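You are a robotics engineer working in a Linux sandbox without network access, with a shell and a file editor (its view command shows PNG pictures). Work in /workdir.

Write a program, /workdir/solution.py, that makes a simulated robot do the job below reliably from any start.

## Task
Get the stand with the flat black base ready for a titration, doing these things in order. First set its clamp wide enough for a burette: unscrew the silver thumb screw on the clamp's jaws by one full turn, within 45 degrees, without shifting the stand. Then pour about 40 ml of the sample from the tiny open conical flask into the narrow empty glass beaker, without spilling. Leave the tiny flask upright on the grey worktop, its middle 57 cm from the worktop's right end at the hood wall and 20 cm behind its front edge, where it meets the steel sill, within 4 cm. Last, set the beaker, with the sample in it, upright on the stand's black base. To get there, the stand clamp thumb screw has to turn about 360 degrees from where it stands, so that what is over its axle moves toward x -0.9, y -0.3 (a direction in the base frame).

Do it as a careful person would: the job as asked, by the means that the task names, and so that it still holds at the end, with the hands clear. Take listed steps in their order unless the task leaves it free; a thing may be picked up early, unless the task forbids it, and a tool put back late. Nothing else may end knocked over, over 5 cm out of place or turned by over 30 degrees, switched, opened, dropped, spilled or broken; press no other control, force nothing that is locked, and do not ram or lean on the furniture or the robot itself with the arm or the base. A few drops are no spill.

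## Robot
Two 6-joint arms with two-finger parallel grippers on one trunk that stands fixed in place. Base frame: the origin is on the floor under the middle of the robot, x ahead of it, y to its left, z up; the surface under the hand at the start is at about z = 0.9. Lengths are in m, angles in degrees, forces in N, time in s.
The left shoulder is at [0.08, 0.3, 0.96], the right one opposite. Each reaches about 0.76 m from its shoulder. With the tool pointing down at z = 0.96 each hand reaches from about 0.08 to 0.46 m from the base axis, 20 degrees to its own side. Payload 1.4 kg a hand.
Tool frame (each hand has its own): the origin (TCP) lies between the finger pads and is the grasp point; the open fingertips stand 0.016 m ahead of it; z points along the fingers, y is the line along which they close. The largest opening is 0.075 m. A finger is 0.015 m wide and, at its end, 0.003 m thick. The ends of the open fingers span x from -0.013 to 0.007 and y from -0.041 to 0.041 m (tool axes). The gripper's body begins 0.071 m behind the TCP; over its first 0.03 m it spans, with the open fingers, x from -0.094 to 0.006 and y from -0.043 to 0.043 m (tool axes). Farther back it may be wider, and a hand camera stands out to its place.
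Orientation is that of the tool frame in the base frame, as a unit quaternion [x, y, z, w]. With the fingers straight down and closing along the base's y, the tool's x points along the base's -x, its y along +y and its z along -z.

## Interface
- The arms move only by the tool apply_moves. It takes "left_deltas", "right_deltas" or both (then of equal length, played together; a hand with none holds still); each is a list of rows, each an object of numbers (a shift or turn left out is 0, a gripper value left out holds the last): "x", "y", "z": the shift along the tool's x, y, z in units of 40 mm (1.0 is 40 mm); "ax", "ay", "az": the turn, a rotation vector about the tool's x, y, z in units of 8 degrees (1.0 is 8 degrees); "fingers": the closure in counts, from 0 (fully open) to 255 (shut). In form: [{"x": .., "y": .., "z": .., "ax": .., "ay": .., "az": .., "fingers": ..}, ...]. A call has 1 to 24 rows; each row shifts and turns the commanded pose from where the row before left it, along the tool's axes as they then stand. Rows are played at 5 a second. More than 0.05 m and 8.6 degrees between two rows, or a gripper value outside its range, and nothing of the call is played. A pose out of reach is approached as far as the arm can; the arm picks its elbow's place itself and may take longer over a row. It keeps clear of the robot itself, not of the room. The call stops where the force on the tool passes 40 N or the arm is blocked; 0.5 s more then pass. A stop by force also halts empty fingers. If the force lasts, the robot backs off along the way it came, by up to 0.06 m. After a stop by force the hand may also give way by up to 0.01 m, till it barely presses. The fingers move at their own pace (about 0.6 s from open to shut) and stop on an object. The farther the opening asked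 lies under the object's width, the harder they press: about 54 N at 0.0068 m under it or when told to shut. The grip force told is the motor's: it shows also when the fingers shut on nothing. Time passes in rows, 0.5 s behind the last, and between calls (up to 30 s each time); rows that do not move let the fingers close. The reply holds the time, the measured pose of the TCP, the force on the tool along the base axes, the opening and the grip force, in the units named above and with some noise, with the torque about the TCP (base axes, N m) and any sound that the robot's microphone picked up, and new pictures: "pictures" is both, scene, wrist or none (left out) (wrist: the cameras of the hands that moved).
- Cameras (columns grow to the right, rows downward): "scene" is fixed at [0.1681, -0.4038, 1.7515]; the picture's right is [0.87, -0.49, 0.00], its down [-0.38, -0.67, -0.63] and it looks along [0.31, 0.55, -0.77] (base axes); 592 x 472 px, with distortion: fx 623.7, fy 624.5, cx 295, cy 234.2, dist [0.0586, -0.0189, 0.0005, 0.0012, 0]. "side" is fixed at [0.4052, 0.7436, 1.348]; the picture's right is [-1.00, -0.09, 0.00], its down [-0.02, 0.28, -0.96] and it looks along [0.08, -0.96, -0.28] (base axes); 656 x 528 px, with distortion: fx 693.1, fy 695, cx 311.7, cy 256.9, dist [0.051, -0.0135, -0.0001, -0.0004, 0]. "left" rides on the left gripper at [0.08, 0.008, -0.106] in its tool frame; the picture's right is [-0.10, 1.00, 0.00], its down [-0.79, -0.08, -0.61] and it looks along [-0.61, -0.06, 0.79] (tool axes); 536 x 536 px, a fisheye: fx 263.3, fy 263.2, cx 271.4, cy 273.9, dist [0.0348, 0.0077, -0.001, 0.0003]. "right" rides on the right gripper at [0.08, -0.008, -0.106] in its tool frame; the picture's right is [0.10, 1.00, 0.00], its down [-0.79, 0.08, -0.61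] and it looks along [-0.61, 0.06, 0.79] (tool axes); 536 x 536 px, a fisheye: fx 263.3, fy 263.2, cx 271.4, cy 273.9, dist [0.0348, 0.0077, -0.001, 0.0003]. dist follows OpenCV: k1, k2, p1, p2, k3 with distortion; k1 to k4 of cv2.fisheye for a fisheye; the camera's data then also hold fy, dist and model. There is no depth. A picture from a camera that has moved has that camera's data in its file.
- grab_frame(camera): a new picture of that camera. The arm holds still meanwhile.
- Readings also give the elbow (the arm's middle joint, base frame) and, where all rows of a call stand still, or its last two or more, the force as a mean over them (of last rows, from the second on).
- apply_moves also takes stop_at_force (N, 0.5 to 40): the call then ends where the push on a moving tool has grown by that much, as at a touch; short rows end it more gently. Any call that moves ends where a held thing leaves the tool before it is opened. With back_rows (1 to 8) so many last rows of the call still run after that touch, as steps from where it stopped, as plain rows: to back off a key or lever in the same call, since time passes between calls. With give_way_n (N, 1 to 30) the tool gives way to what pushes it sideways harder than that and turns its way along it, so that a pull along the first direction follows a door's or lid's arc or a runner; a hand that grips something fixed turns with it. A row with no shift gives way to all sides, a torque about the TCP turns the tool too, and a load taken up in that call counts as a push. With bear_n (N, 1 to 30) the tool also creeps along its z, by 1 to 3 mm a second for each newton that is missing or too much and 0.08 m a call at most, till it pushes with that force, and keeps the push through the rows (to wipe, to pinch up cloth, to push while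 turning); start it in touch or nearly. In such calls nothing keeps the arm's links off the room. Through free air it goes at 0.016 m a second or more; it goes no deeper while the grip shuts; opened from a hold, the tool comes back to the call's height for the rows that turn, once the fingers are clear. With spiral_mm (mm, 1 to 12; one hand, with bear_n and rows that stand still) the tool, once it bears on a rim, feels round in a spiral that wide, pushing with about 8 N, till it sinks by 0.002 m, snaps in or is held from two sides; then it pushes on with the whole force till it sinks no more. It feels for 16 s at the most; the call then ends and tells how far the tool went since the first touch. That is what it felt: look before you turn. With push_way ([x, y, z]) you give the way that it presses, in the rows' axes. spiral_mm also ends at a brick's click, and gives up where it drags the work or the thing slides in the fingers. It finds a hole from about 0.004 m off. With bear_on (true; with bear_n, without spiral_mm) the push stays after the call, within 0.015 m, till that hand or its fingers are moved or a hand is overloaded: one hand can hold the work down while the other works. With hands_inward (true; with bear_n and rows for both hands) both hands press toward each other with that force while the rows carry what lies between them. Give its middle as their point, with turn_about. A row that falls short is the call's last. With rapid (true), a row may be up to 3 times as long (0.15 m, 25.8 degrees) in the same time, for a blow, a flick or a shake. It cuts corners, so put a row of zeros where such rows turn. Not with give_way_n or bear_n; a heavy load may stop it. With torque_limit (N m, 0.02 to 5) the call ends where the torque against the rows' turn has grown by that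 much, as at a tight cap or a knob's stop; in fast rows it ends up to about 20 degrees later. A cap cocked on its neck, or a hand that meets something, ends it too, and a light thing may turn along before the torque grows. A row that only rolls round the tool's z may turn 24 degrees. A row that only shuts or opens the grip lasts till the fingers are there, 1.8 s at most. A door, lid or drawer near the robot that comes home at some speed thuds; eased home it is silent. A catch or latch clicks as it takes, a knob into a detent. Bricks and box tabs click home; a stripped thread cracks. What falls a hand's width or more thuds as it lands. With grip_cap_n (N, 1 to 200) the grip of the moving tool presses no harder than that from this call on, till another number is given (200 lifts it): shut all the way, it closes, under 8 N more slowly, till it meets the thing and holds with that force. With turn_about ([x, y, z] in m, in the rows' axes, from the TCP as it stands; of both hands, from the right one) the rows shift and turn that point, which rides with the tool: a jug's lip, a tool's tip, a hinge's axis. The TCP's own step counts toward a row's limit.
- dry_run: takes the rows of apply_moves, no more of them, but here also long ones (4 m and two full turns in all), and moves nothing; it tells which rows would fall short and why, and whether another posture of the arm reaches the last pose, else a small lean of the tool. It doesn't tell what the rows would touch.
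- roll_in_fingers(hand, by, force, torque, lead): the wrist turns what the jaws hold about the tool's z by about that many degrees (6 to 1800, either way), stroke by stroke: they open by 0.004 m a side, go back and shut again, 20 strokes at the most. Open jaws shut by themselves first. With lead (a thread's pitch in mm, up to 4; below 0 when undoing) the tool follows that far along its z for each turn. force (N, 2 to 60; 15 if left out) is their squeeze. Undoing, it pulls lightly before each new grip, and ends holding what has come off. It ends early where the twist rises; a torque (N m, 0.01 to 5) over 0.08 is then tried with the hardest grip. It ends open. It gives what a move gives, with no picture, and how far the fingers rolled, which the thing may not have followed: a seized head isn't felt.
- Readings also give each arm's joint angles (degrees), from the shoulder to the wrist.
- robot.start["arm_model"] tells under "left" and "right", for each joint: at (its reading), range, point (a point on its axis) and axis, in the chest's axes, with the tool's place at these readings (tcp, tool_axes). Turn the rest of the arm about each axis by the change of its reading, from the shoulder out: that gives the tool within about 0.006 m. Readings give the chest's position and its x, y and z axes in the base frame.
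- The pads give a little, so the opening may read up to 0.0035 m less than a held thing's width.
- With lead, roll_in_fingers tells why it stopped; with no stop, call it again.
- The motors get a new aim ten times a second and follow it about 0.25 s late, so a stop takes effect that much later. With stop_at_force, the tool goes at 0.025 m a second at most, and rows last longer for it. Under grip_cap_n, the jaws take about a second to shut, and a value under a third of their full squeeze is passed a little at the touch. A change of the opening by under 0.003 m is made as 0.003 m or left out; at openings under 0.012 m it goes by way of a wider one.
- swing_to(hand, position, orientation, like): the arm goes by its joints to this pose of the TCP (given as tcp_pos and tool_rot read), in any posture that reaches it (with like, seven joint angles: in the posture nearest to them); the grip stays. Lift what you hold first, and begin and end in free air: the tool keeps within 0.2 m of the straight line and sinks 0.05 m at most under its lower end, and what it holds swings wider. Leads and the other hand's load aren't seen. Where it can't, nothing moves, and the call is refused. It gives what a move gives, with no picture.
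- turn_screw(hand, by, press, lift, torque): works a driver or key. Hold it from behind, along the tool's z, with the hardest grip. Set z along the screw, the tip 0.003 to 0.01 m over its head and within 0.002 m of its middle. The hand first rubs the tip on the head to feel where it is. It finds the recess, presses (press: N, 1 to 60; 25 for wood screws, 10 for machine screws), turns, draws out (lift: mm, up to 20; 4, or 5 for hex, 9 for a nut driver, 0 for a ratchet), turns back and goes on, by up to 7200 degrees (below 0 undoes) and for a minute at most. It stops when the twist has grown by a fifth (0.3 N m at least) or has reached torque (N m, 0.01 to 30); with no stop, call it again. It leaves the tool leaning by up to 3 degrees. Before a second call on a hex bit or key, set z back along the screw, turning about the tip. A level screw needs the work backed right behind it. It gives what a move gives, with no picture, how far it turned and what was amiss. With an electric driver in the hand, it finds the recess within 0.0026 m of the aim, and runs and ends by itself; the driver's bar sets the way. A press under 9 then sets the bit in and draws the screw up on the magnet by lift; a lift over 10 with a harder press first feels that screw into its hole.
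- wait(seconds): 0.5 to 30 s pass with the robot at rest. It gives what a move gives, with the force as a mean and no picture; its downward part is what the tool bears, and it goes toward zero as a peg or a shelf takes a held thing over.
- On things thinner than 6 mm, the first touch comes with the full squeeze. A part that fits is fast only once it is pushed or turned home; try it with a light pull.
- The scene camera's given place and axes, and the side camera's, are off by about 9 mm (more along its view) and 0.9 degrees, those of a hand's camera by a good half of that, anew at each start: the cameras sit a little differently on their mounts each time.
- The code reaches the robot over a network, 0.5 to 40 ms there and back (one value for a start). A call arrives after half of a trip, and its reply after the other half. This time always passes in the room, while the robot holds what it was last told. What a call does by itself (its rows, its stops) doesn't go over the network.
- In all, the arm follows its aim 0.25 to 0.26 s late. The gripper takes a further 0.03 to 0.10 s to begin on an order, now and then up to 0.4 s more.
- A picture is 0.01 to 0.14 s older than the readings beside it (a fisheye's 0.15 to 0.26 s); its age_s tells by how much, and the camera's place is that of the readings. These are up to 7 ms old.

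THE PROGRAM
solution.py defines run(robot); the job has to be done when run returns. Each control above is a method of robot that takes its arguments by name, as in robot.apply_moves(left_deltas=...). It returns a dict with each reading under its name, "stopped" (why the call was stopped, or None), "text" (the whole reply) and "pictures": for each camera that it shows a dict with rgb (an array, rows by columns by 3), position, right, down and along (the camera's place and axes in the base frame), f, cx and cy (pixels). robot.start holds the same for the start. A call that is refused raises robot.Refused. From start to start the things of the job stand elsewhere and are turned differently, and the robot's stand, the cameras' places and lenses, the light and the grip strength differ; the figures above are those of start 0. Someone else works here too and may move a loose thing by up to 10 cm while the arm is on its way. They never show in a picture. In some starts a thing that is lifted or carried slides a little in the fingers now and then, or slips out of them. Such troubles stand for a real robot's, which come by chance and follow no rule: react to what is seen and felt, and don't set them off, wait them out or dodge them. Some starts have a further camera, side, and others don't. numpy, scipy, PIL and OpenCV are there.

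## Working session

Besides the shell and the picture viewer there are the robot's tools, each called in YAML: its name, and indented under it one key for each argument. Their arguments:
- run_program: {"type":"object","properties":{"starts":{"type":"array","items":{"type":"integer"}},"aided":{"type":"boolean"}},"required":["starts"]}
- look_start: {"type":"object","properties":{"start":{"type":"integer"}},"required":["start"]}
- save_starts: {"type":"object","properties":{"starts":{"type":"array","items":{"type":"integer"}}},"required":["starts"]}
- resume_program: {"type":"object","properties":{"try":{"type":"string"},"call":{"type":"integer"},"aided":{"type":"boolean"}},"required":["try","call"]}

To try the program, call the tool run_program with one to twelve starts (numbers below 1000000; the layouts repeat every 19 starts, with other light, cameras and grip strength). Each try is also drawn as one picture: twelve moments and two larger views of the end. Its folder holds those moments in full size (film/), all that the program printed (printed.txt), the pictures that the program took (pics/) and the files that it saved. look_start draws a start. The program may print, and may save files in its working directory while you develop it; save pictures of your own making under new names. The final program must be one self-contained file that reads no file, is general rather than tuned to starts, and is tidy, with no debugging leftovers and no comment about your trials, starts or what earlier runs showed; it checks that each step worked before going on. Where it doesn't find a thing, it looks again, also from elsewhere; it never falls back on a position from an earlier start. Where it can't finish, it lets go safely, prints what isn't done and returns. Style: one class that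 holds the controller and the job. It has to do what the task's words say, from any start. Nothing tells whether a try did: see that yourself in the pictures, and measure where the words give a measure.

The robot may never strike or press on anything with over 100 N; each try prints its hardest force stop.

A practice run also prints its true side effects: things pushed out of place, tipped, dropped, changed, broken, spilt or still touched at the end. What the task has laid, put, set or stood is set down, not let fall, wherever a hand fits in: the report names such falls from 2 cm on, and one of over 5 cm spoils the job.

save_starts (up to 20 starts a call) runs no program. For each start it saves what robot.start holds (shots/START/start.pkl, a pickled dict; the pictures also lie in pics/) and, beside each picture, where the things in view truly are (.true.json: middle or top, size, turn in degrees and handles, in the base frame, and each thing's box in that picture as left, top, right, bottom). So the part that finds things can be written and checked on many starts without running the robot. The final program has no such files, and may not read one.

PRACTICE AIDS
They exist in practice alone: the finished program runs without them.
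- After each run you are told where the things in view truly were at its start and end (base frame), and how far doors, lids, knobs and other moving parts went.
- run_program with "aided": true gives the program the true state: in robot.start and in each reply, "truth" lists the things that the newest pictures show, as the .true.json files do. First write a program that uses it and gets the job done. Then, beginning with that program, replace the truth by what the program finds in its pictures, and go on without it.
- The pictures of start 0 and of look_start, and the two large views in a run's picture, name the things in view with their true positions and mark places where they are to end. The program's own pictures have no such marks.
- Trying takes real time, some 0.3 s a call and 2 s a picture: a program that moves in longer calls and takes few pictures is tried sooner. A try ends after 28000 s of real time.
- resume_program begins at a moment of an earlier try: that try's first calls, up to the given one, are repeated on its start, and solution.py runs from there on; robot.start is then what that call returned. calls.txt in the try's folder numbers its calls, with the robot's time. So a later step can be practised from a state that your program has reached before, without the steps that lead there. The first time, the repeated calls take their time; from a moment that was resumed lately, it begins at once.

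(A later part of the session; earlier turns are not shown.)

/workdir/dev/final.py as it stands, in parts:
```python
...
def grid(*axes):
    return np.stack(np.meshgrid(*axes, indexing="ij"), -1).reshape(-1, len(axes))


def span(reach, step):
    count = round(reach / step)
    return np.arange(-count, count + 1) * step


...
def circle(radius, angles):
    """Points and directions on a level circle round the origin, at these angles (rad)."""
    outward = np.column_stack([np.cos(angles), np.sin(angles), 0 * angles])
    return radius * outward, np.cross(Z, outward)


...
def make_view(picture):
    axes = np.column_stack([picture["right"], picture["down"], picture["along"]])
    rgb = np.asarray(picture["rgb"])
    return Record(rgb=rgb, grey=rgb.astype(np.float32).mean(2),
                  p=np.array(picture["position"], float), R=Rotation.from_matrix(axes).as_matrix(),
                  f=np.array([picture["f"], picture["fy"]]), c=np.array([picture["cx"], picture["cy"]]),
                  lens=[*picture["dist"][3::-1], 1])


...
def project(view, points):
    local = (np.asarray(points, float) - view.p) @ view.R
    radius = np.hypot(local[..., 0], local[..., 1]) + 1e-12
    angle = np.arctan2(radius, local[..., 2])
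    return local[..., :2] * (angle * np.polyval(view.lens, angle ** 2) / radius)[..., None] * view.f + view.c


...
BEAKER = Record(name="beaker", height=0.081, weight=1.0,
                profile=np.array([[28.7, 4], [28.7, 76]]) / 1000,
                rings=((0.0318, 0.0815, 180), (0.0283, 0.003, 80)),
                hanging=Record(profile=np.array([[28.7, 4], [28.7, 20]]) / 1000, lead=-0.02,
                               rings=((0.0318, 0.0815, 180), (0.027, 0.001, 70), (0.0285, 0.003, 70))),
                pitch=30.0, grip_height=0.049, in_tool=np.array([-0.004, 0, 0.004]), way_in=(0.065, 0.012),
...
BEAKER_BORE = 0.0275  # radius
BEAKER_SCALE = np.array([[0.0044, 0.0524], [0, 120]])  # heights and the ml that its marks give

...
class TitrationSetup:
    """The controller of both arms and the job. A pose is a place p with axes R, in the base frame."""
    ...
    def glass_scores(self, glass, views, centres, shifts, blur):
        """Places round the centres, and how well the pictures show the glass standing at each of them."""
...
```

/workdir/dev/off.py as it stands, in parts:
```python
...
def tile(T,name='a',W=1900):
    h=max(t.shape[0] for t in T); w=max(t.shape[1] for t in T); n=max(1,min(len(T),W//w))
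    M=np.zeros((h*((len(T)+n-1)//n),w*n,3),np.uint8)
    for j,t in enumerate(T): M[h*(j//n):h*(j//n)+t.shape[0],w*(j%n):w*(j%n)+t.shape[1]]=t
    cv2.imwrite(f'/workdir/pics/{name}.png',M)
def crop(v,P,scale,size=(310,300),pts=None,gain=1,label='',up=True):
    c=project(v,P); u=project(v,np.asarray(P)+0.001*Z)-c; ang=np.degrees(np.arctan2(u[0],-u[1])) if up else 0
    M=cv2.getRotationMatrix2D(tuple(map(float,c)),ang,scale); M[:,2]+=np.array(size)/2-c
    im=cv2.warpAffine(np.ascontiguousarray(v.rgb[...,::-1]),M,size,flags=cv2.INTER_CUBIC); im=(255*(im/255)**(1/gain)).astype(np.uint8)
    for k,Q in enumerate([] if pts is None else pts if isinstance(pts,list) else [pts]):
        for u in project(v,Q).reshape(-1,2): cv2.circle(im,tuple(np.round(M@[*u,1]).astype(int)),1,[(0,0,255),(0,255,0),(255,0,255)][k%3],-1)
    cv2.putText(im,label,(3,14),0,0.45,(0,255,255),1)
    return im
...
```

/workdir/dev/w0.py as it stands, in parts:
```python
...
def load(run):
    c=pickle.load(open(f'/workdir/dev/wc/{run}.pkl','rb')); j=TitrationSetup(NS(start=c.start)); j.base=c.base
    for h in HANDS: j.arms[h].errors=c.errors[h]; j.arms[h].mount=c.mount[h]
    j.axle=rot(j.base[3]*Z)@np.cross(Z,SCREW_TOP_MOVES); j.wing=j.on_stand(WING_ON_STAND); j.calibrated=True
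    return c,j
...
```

```bash
cd /workdir/dev; export OMP_NUM_THREADS=1; cat > dose.py <<'E'
import sys
from off import *
ends={251:(0.503,-0.181),252:(0.546,-0.031),253:(0.552,-0.138),254:(0.501,-0.089),255:(0.5,-0.179),256:(0.555,-0.032),257:(0.554,-0.131),258:(0.555,-0.078),259:(0.504,-0.182),260:(0.504,-0.131)}
j=TitrationSetup.__new__(TitrationSetup); T=[]
for s,(x,y) in ends.items():
    f=sorted(glob.glob(f'/workdir/runs/038_start{s}/pics/*left.png'))[-int(sys.argv[1])]
    d=json.load(open(f[:-4]+'.json')); d['rgb']=cv2.imread(f)[...,::-1]; v=make_view(d); foot=np.array([x,y,0.919])
    c=foot+grid(span(0.03,0.01),span(0.03,0.01),span(0.03,0.01))
    P,S=j.glass_scores(BEAKER,[v],c,grid(*[span(0.004,0.002)]*3),1.0); foot=P[S.argmax()]
    P,S=j.glass_scores(BEAKER,[v],foot+grid(*[span(0.004,0.004)]*3),grid(*[span(0.002,0.0005)]*3),0.6); foot=P[S.argmax()]
    a=np.arctan2(*(v.p-foot)[1::-1]); pts=[foot+circle(BEAKER_BORE,a+np.radians([-80,-40,0,40,80]))[0]+np.interp(ml,*BEAKER_SCALE[::-1])*Z for ml in (30,40,50)]
    sc=380/ (np.linalg.norm(project(v,foot+0.085*Z)-project(v,foot))+70)
    T.append(crop(v,foot+0.037*Z,sc*1.25,(380,480),pts,1.3,f'{s} fit {S.max():.2f}'))
tile(T)
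E
python3 dose.py 2
```

```text
(no output)
```

View /workdir/pics/a.png

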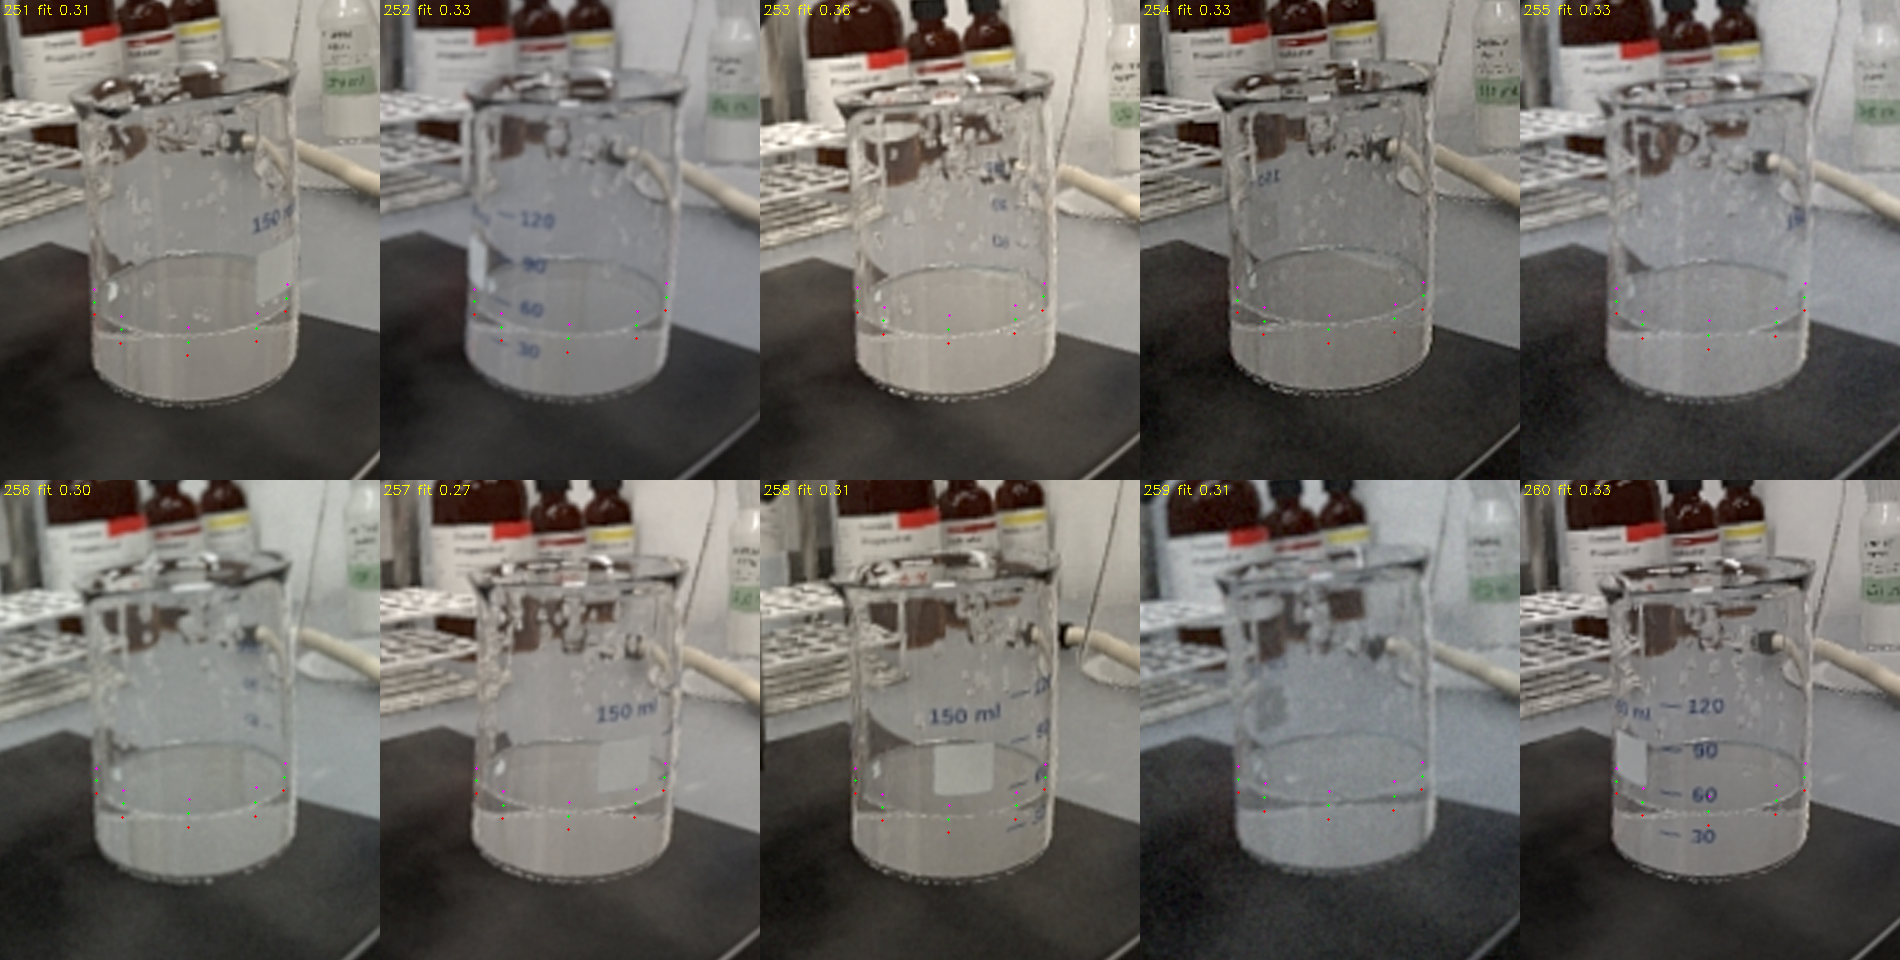

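```bash
cd /workdir/dev; export OMP_NUM_THREADS=1; grep -h "beaker shows" ../runs/0{23,24,27,33,34,38}_start*/printed.txt | grep -o "[0-9]* ml" | sort -n | uniq -c | tr '\n' ';'; echo; ls ../runs/034_start247/pics | grep left.png | tr '\n' ' '; python3 - <<'E'
from off import *
fs=[f for f in sorted(glob.glob('/workdir/runs/034_start247/pics/*left.png')) if 165<=int(os.path.basename(f)[:3])<=260][:20]
T=[]
for f in fs:
    im=cv2.resize(cv2.imread(f)[30:506,30:506],(380,380),interpolation=cv2.INTER_AREA)[::-1,::-1].copy()
    cv2.putText(im,os.path.basename(f),(3,14),0,0.5,(0,255,255),1); T.append(im)
tile(T)
E
```

```text
      1 35 ml;      2 36 ml;      3 37 ml;      2 38 ml;      9 39 ml;      7 40 ml;      4 41 ml;      9 42 ml;      7 43 ml;      2 44 ml;      5 45 ml;
000_left.png 006_left.png 009_left.png 013_left.png 017_left.png 020_left.png 024_left.png 028_left.png 031_left.png 181_left.png 184_left.png 187_left.png 192_left.png 195_left.png 199_left.png 205_left.png 209_left.png 212_left.png 214_left.png 218_left.png 226_left.png 229_left.png 233_left.png 237_left.png 240_left.png 245_left.png 250_left.png 254_left.png 256_left.png 260_left.png 263_left.png 267_left.png 271_left.png 276_left.png 280_left.png 284_left.png 289_left.png 293_left.png 297_left.png 301_left.png 306_left.png 310_left.png 314_left.png 318_left.png 323_left.png 327_left.png 331_left.png 336_left.png 340_left.png 344_left.png 347_left.png 351_left.png 366_left.png 369_left.png 373_left.png 377_left.png 380_left.png 384_left.png 389_left.png 394_left.png 397_left.png 400_left.png 415_left.png 418_left.png 421_left.png 
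```

View /workdir/pics/a.png

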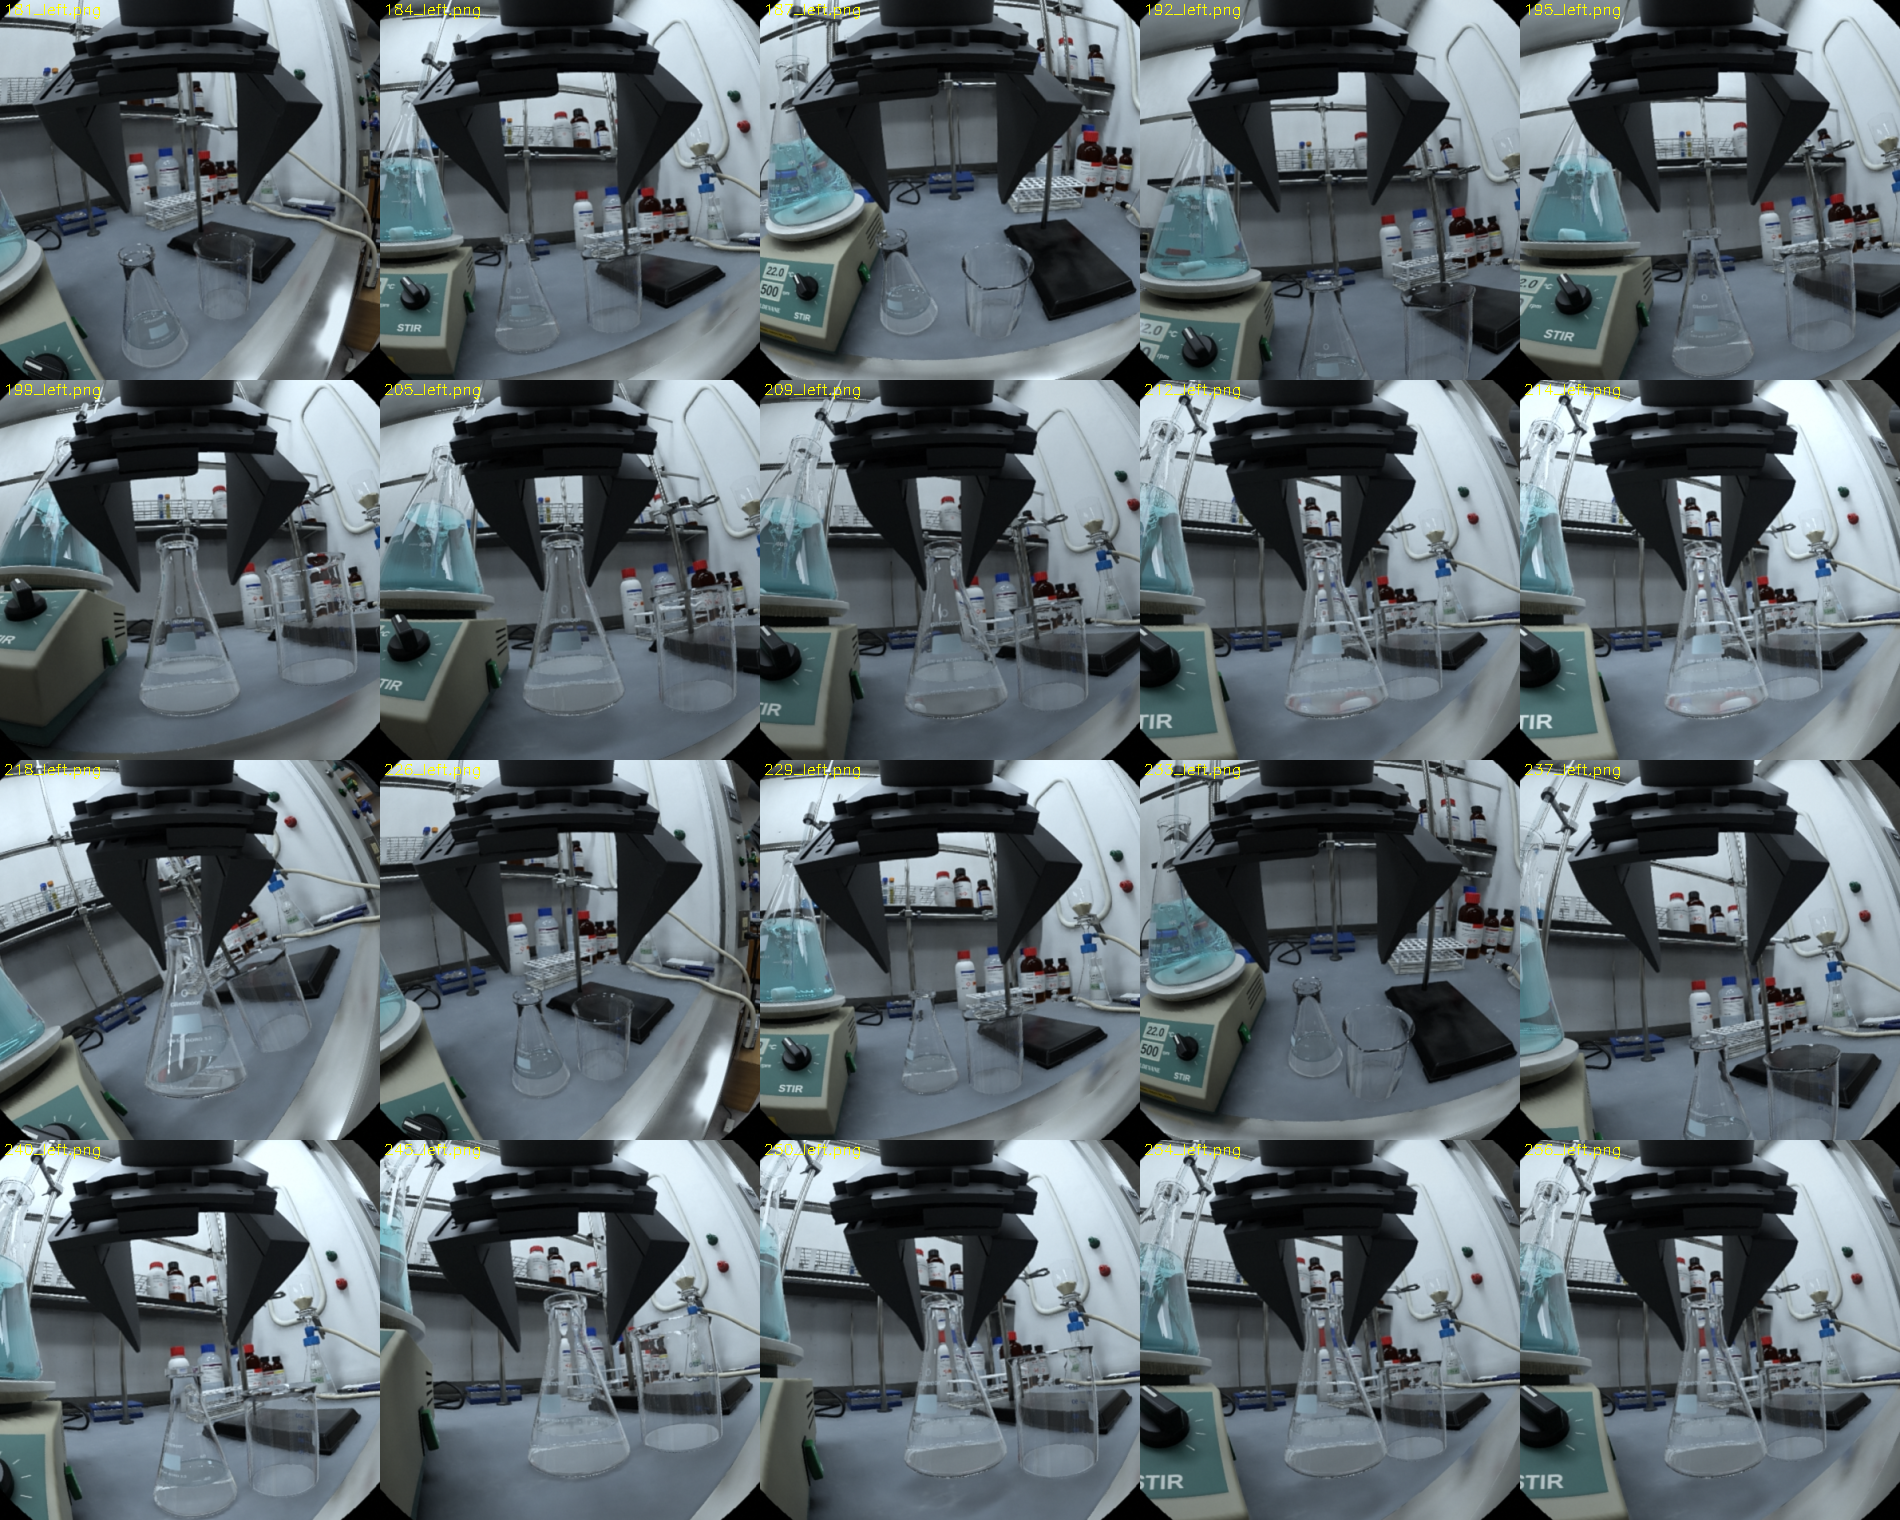

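```bash
cd /workdir/dev; export OMP_NUM_THREADS=1; python3 - <<'E'
from off import *
T=[]
for s in (252,260,258):
    fs=sorted(glob.glob(f'/workdir/runs/038_start{s}/pics/*left.png'))[-11:-3]
    for f in fs[::1]:
        im=cv2.imread(f)[::-1,::-1][230:500,130:400]
        im=cv2.resize(im,(235,235),interpolation=cv2.INTER_AREA)
        cv2.putText(im,f'{s} '+os.path.basename(f)[:3],(3,14),0,0.5,(0,255,255),1); T.append(im)
tile(T)
E
```

```text
(no output)
```

View /workdir/pics/a.png

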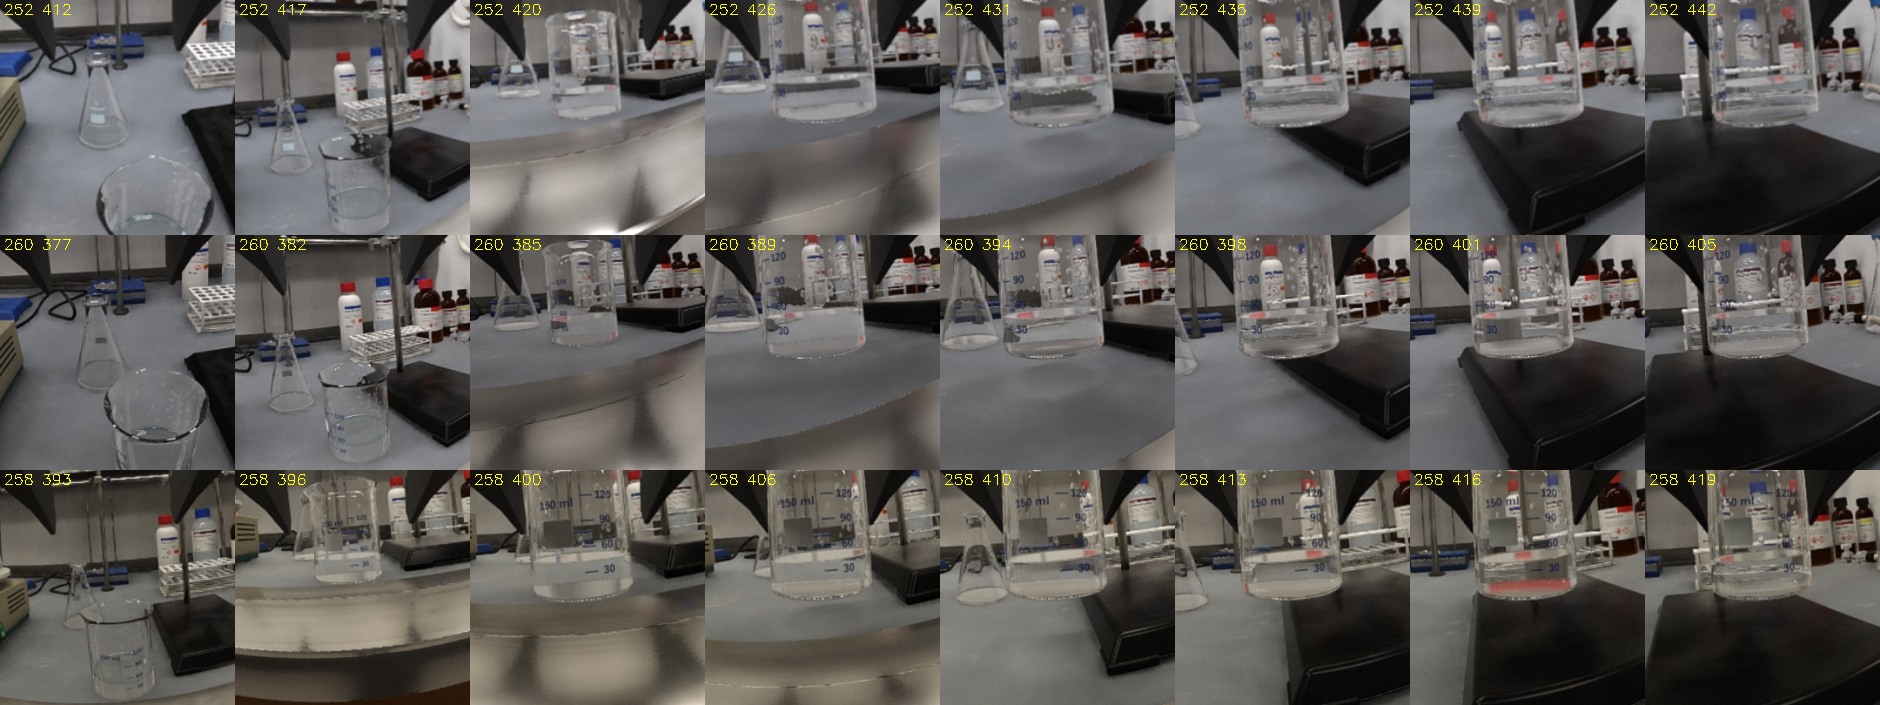

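```bash
cd /workdir/dev; export OMP_NUM_THREADS=1; python3 - <<'E'
from off import *
T=[]
for s in range(251,261):
    d=f'/workdir/runs/038_start{s}'
    fs=sorted(glob.glob(d+'/pics/*left.png')); n=[int(os.path.basename(f)[:3]) for f in fs]
    # the picture with the camera lowest among the last 12
    z=[json.load(open(f[:-4]+'.json'))['position'][2] for f in fs[-12:]]
    k=int(np.argmin(z)); 
    if k+1<12 and z[k+1]-z[k]<0.006 : k+=1
    f=fs[-12:][k]
    im=cv2.imread(f)[::-1,::-1][245:385,195:345]
    im=cv2.resize(im,None,fx=4.2,fy=4.2,interpolation=cv2.INTER_CUBIC)
    cv2.putText(im,f'{s} '+os.path.basename(f)[:3]+' '+open(d+'/printed.txt').read().split('about')[-1].strip(),(3,20),0,0.7,(0,255,255),2)
    if s in (251,252,253,257,258,260): T.append(im)
tile(T)
E
```

```text
(no output)
```

View /workdir/pics/a.png

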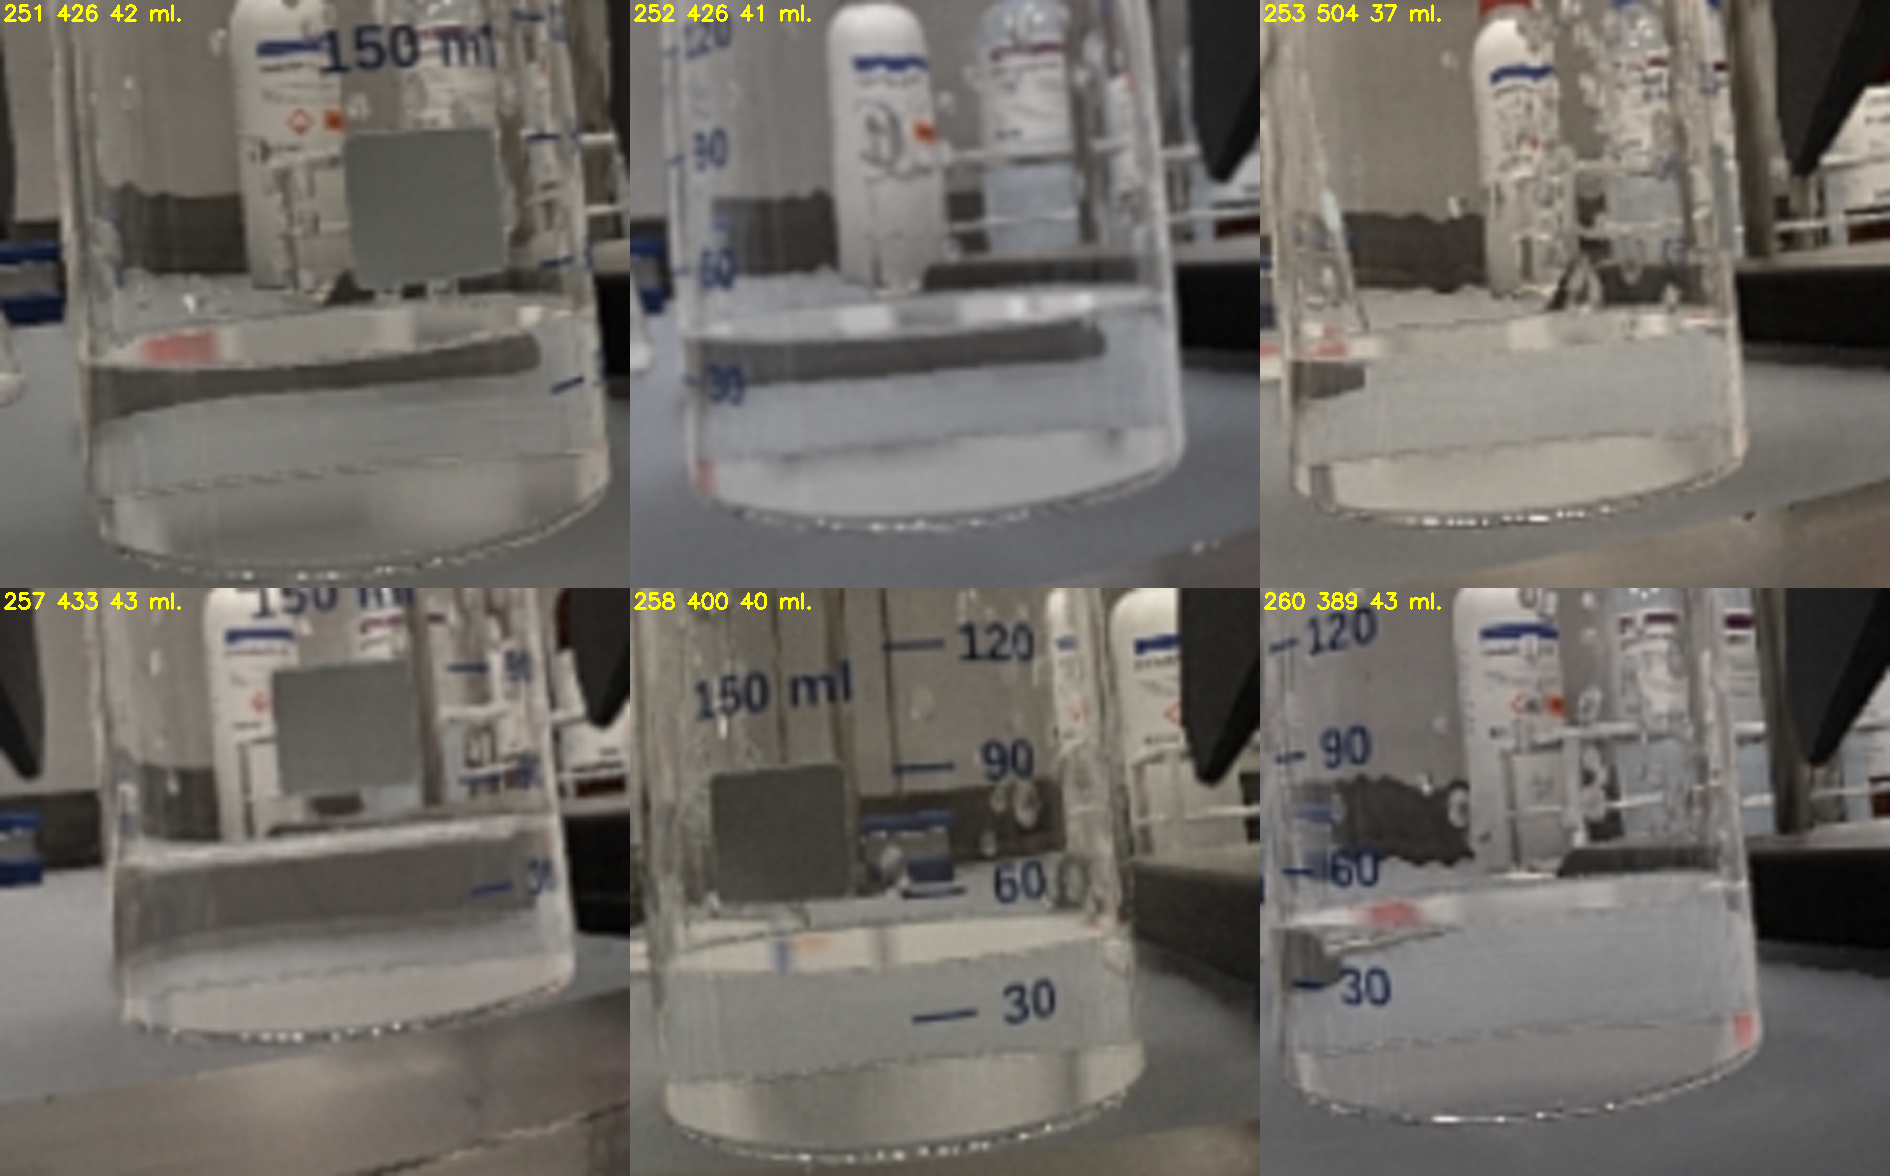

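```bash
cd /workdir; cp dev/final.py dev/v23/final38.py; sed -i 's/^BEAKER_SCALE = np.array(\[\[0.0044, 0.0524\]/BEAKER_SCALE = np.array([[0.0036, 0.0516]/' dev/final.py; cp dev/final.py solution.py; diff dev/v23/final38.py solution.py; python3 - <<'E'
import ast,re
src=open('/workdir/solution.py').read(); t=ast.parse(src)
names=set()
for n in ast.walk(t):
    if isinstance(n,(ast.FunctionDef,ast.ClassDef)): names.add(n.name)
for n in t.body:
    if isinstance(n,ast.Assign):
        for m in ast.walk(n):
            if isinstance(m,ast.Name) and isinstance(m.ctx,ast.Store): names.add(m.id)
    if isinstance(n,(ast.Import,ast.ImportFrom)):
        for a in n.names: names.add(a.asname or a.name)
print('used once:',[n for n in names if len(re.findall(r'\b'+n+r'\b',src))<2])
print('file access:',re.findall(r'\bopen\(|imread|imwrite|pickle|truth',src))
E
```

```text
304c304
< BEAKER_SCALE = np.array([[0.0044, 0.0524], [0, 120]])  # heights and the ml that its marks give
---
> BEAKER_SCALE = np.array([[0.0036, 0.0516], [0, 120]])  # heights and the ml that its marks give
used once: ['__init__']
file access: []
```

run_program:
  starts: [261,262,263,264,265,266,267,268,269,270,271,272]

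```text
start 261: the program ran to its end; ended at 718 s after 441 calls; force stops 0; side effects: none; picture: runs/039_start261/film.png
truly, at the start (base frame, m): stand clamp thumb screw middle [0.557, -0.192, 1.11], turned to 0.0 degrees (shut 0.0, open 720.0); tiny conical flask middle [0.48, 0.057, 0.953], turned 92.0 degrees; narrow beaker middle [0.507, -0.033, 0.941], turned -87.0 degrees; hood worktop middle [0.725, 0.805, 0.885], turned -90.0 degrees; retort stand base top [0.517, -0.187, 0.919], turned -90.0 degrees; heat knob middle [0.429, 0.235, 0.966], turned to 0.0 degrees (shut 0.0, open 270.0); pump plug middle [0.291, -0.605, 0.985], turned -117.0 degrees; cold water valve middle [0.28, -0.601, 1.135], turned to 180.0 degrees (shut 0.0, open 180.0); stir knob middle [0.429, 0.14, 0.966], turned to 90.0 degrees (shut 0.0, open 270.0); pliers handle middle [0.457, -0.468, 0.907], turned to -0.0 degrees (shut 0.0, open 24.0); spare hose middle [0.427, -0.36, 0.892]; hotplate stirrer middle [0.513, 0.188, 1.15], turned -90.0 degrees; pliers middle [0.471, -0.441, 0.907], turned 173.0 degrees; large flask middle [0.548, 0.19, 1.101], turned -104.0 degrees; hotplate power switch middle [0.499, 0.108, 0.929], turned to 11.0 degrees (shut -11.0, open 11.0); white wipe middle [0.492, -0.536, 0.901], its own corners [[0.436, -0.509, 0.901], [0.439, -0.509, 0.902], [0.548, -0.512, 0.902], [0.545, -0.512, 0.901]], 55% lying open
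truly, at the end (base frame, m): stand clamp thumb screw middle [0.557, -0.192, 1.11], turned to 353.3 degrees (shut 0.0, open 720.0); tiny conical flask middle [0.599, 0.007, 0.953], turned 82.0 degrees; narrow beaker middle [0.501, -0.181, 0.961], turned -119.0 degrees; hood worktop middle [0.725, 0.805, 0.885], turned -90.0 degrees; retort stand base top [0.517, -0.187, 0.919], turned -90.0 degrees; heat knob middle [0.429, 0.235, 0.966], turned to 0.0 degrees (shut 0.0, open 270.0); stand clamp jaw middle [0.527, -0.174, 1.109], turned to 0.1 degrees (shut 0.0, open 55.0); spare hose middle [0.427, -0.36, 0.892]; stir knob middle [0.429, 0.14, 0.966], turned to 90.0 degrees (shut 0.0, open 270.0); pliers middle [0.471, -0.441, 0.907], turned 173.0 degrees; large flask middle [0.548, 0.19, 1.101], turned -104.0 degrees; thermometer middle [0.548, 0.186, 1.166], turned -135.0 degrees; pliers handle middle [0.457, -0.468, 0.907], turned to -0.0 degrees (shut 0.0, open 24.0); pump plug middle [0.291, -0.605, 0.985], turned -117.0 degrees; filter funnel middle [0.58, -0.422, 1.167], turned -62.0 degrees; funnel adaptor middle [0.58, -0.429, 1.059], turned -90.0 degrees
truly, parts that move: stand clamp thumb screw turns from 0 (shut) to 720 (open) degrees: 0 at the start, 0 to 353.3 on the way, 353.3 at the end; heat knob turns from 0 (shut) to 270 (open) degrees: 0 at the start, 0 to 0 on the way, 0 at the end; cold water valve turns from 0 (shut) to 180 (open) degrees: 180 at the start, 180 to 180 on the way, 180 at the end; stir knob turns from 0 (shut) to 270 (open) degrees: 90 at the start, 90 to 90 on the way, 90 at the end; pliers handle turns from 0 (shut) to 24 (open) degrees: -0 at the start, -0 to -0 on the way, -0 at the end; hotplate power switch turns from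 -11 (shut) to 11 (open) degrees: 11 at the start, 11 to 11 on the way, 11 at the end; air valve turns from 0 (shut) to 180 (open) degrees: -0 at the start, -0 to -0 on the way, -0 at the end; stand clamp jaw turns from 0 (shut) to 55 (open) degrees: 0.1 at the start, 0.1 to 0.1 on the way, 0.1 at the end
Done; the beaker shows about 38 ml.

start 262: the program ran to its end; ended at 363 s after 205 calls; force stops 0; side effects: none; picture: runs/039_start262/film.png
truly, at the start (base frame, m): stand clamp thumb screw middle [0.557, -0.092, 1.11], turned to 0.0 degrees (shut 0.0, open 720.0); tiny conical flask middle [0.531, 0.153, 0.953], turned 106.0 degrees; narrow beaker middle [0.433, 0.092, 0.941], turned 78.0 degrees; hood worktop middle [0.725, 0.905, 0.885], turned -90.0 degrees; retort stand base top [0.517, -0.087, 0.919], turned -90.0 degrees; heat knob middle [0.429, 0.335, 0.966], turned to 0.0 degrees (shut 0.0, open 270.0); pliers middle [0.471, -0.341, 0.907], turned 173.0 degrees; spare hose middle [0.427, -0.26, 0.892]; stir knob middle [0.429, 0.24, 0.966], turned to 90.0 degrees (shut 0.0, open 270.0); pliers handle middle [0.457, -0.368, 0.907], turned to -0.0 degrees (shut 0.0, open 24.0); funnel adaptor middle [0.58, -0.329, 1.059], turned -90.0 degrees; filter flask middle [0.58, -0.321, 0.975], turned -90.0 degrees; funnel clamp middle [0.58, -0.366, 1.09], turned -90.0 degrees; white wipe middle [0.492, -0.436, 0.901], its own corners [[0.436, -0.409, 0.901], [0.439, -0.409, 0.902], [0.548, -0.412, 0.902], [0.545, -0.412, 0.901]], 55% lying open; filter cake middle [0.58, -0.322, 1.146], turned -47.0 degrees; filter funnel middle [0.58, -0.322, 1.167], turned -62.0 degrees
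truly, at the end (base frame, m): stand clamp thumb screw middle [0.557, -0.092, 1.11], turned to 355.0 degrees (shut 0.0, open 720.0); tiny conical flask middle [0.531, 0.153, 0.953], turned 106.0 degrees; narrow beaker middle [0.433, 0.092, 0.941], turned 78.0 degrees; hood worktop middle [0.725, 0.905, 0.885], turned -90.0 degrees; retort stand base top [0.517, -0.087, 0.919], turned -90.0 degrees; cold water valve middle [0.28, -0.501, 1.135], turned to 180.0 degrees (shut 0.0, open 180.0); air valve middle [0.28, -0.501, 1.209], turned to -0.0 degrees (shut 0.0, open 180.0); heat knob middle [0.429, 0.335, 0.966], turned to 0.0 degrees (shut 0.0, open 270.0); stir knob middle [0.429, 0.24, 0.966], turned to 90.0 degrees (shut 0.0, open 270.0); pump plug middle [0.291, -0.505, 0.985], turned -117.0 degrees; nitrogen valve middle [0.28, -0.501, 1.279], turned to -0.0 degrees (shut 0.0, open 180.0); spare hose middle [0.427, -0.26, 0.892]; pliers middle [0.471, -0.341, 0.907], turned 173.0 degrees; pliers handle middle [0.457, -0.368, 0.907], turned to -0.0 degrees (shut 0.0, open 24.0); large flask middle [0.548, 0.29, 1.101], turned -104.0 degrees; thermometer middle [0.548, 0.286, 1.166], turned -135.0 degrees
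truly, parts that move: stand clamp thumb screw turns from 0 (shut) to 720 (open) degrees: 0 at the start, 0 to 355 on the way, 355 at the end; heat knob turns from 0 (shut) to 270 (open) degrees: 0 at the start, 0 to 0 on the way, 0 at the end; stir knob turns from 0 (shut) to 270 (open) degrees: 90 at the start, 90 to 90 on the way, 90 at the end; pliers handle turns from 0 (shut) to 24 (open) degrees: -0 at the start, -0 to -0 on the way, -0 at the end; air valve turns from 0 (shut) to 180 (open) degrees: -0 at the start, -0 to -0 on the way, -0 at the end; cold water valve turns from 0 (shut) to 180 (open) degrees: 180 at the start, 180 to 180 on the way, 180 at the end; stand clamp jaw turns from 0 (shut) to 55 (open) degrees: 0.1 at the start, 0.1 to 0.1 on the way, 0.1 at the end; hotplate power switch turns from -11 (shut) to 11 (open) degrees: 11 at the start, 11 to 11 on the way, 11 at the end
Stopping, since the left hand has no room at the glassware.
Not done: pouring the sample, placing the flask, placing the beaker.

start 263: the program ran to its end; ended at 728 s after 438 calls; force stops 0; side effects: none; picture: runs/039_start263/film.png
truly, at the start (base frame, m): stand clamp thumb screw middle [0.607, -0.092, 1.11], turned to 0.0 degrees (shut 0.0, open 720.0); tiny conical flask middle [0.55, 0.151, 0.953], turned 49.0 degrees; narrow beaker middle [0.545, 0.05, 0.941], turned -84.0 degrees; hood worktop middle [0.775, 0.905, 0.885], turned -90.0 degrees; retort stand base top [0.567, -0.087, 0.919], turned -90.0 degrees; spare hose middle [0.477, -0.26, 0.892]; heat knob middle [0.479, 0.335, 0.966], turned to 0.0 degrees (shut 0.0, open 270.0); stir knob middle [0.479, 0.24, 0.966], turned to 90.0 degrees (shut 0.0, open 270.0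); pliers middle [0.521, -0.341, 0.907], turned 173.0 degrees; pliers handle middle [0.507, -0.368, 0.907], turned to -0.0 degrees (shut 0.0, open 24.0); pump plug middle [0.341, -0.505, 0.985], turned -117.0 degrees; hotplate power switch middle [0.549, 0.208, 0.929], turned to 11.0 degrees (shut -11.0, open 11.0); white wipe middle [0.542, -0.436, 0.901], its own corners [[0.486, -0.409, 0.901], [0.489, -0.409, 0.902], [0.598, -0.412, 0.902], [0.595, -0.412, 0.901]], 55% lying open; hotplate stirrer middle [0.563, 0.288, 1.15], turned -90.0 degrees; cold water valve middle [0.33, -0.501, 1.135], turned to 180.0 degrees (shut 0.0, open 180.0); filter flask middle [0.63, -0.321, 0.975], turned -90.0 degrees
truly, at the end (base frame, m): stand clamp thumb screw middle [0.606, -0.092, 1.11], turned to 354.3 degrees (shut 0.0, open 720.0); tiny conical flask middle [0.661, 0.109, 0.953], turned 48.0 degrees; narrow beaker middle [0.553, -0.08, 0.961], turned -83.0 degrees; hood worktop middle [0.775, 0.905, 0.885], turned -90.0 degrees; retort stand base top [0.567, -0.087, 0.919], turned -90.0 degrees; cold water valve middle [0.33, -0.501, 1.135], turned to 180.0 degrees (shut 0.0, open 180.0); air valve middle [0.33, -0.501, 1.209], turned to -0.0 degrees (shut 0.0, open 180.0); nitrogen valve middle [0.33, -0.501, 1.279], turned to -0.0 degrees (shut 0.0, open 180.0); pump plug middle [0.341, -0.505, 0.985], turned -117.0 degrees; heat knob middle [0.479, 0.335, 0.966], turned to 0.0 degrees (shut 0.0, open 270.0); stir knob middle [0.479, 0.24, 0.966], turned to 90.0 degrees (shut 0.0, open 270.0); spare hose middle [0.477, -0.26, 0.892]; pliers handle middle [0.507, -0.368, 0.907], turned to -0.0 degrees (shut 0.0, open 24.0); pliers middle [0.521, -0.341, 0.907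], turned 173.0 degrees; large flask middle [0.598, 0.29, 1.101], turned -104.0 degrees; thermometer middle [0.598, 0.286, 1.166], turned -135.0 degrees
truly, parts that move: stand clamp thumb screw turns from 0 (shut) to 720 (open) degrees: 0 at the start, 0 to 354.3 on the way, 354.3 at the end; heat knob turns from 0 (shut) to 270 (open) degrees: 0 at the start, 0 to 0 on the way, 0 at the end; stir knob turns from 0 (shut) to 270 (open) degrees: 90 at the start, 90 to 90 on the way, 90 at the end; pliers handle turns from 0 (shut) to 24 (open) degrees: -0 at the start, -0 to -0 on the way, -0 at the end; hotplate power switch turns from -11 (shut) to 11 (open) degrees: 11 at the start, 11 to 11 on the way, 11 at the end; cold water valve turns from 0 (shut) to 180 (open) degrees: 180 at the start, 180 to 180 on the way, 180 at the end; air valve turns from 0 (shut) to 180 (open) degrees: -0 at the start, -0 to -0 on the way, -0 at the end; nitrogen valve turns from 0 (shut) to 180 (open) degrees: -0 at the start, -0 to -0 on the way, -0 at the end
Done; the beaker shows about 41 ml.

start 264: the program ran to its end; ended at 642 s after 393 calls; force stops 0; side effects: none; picture: runs/039_start264/film.png
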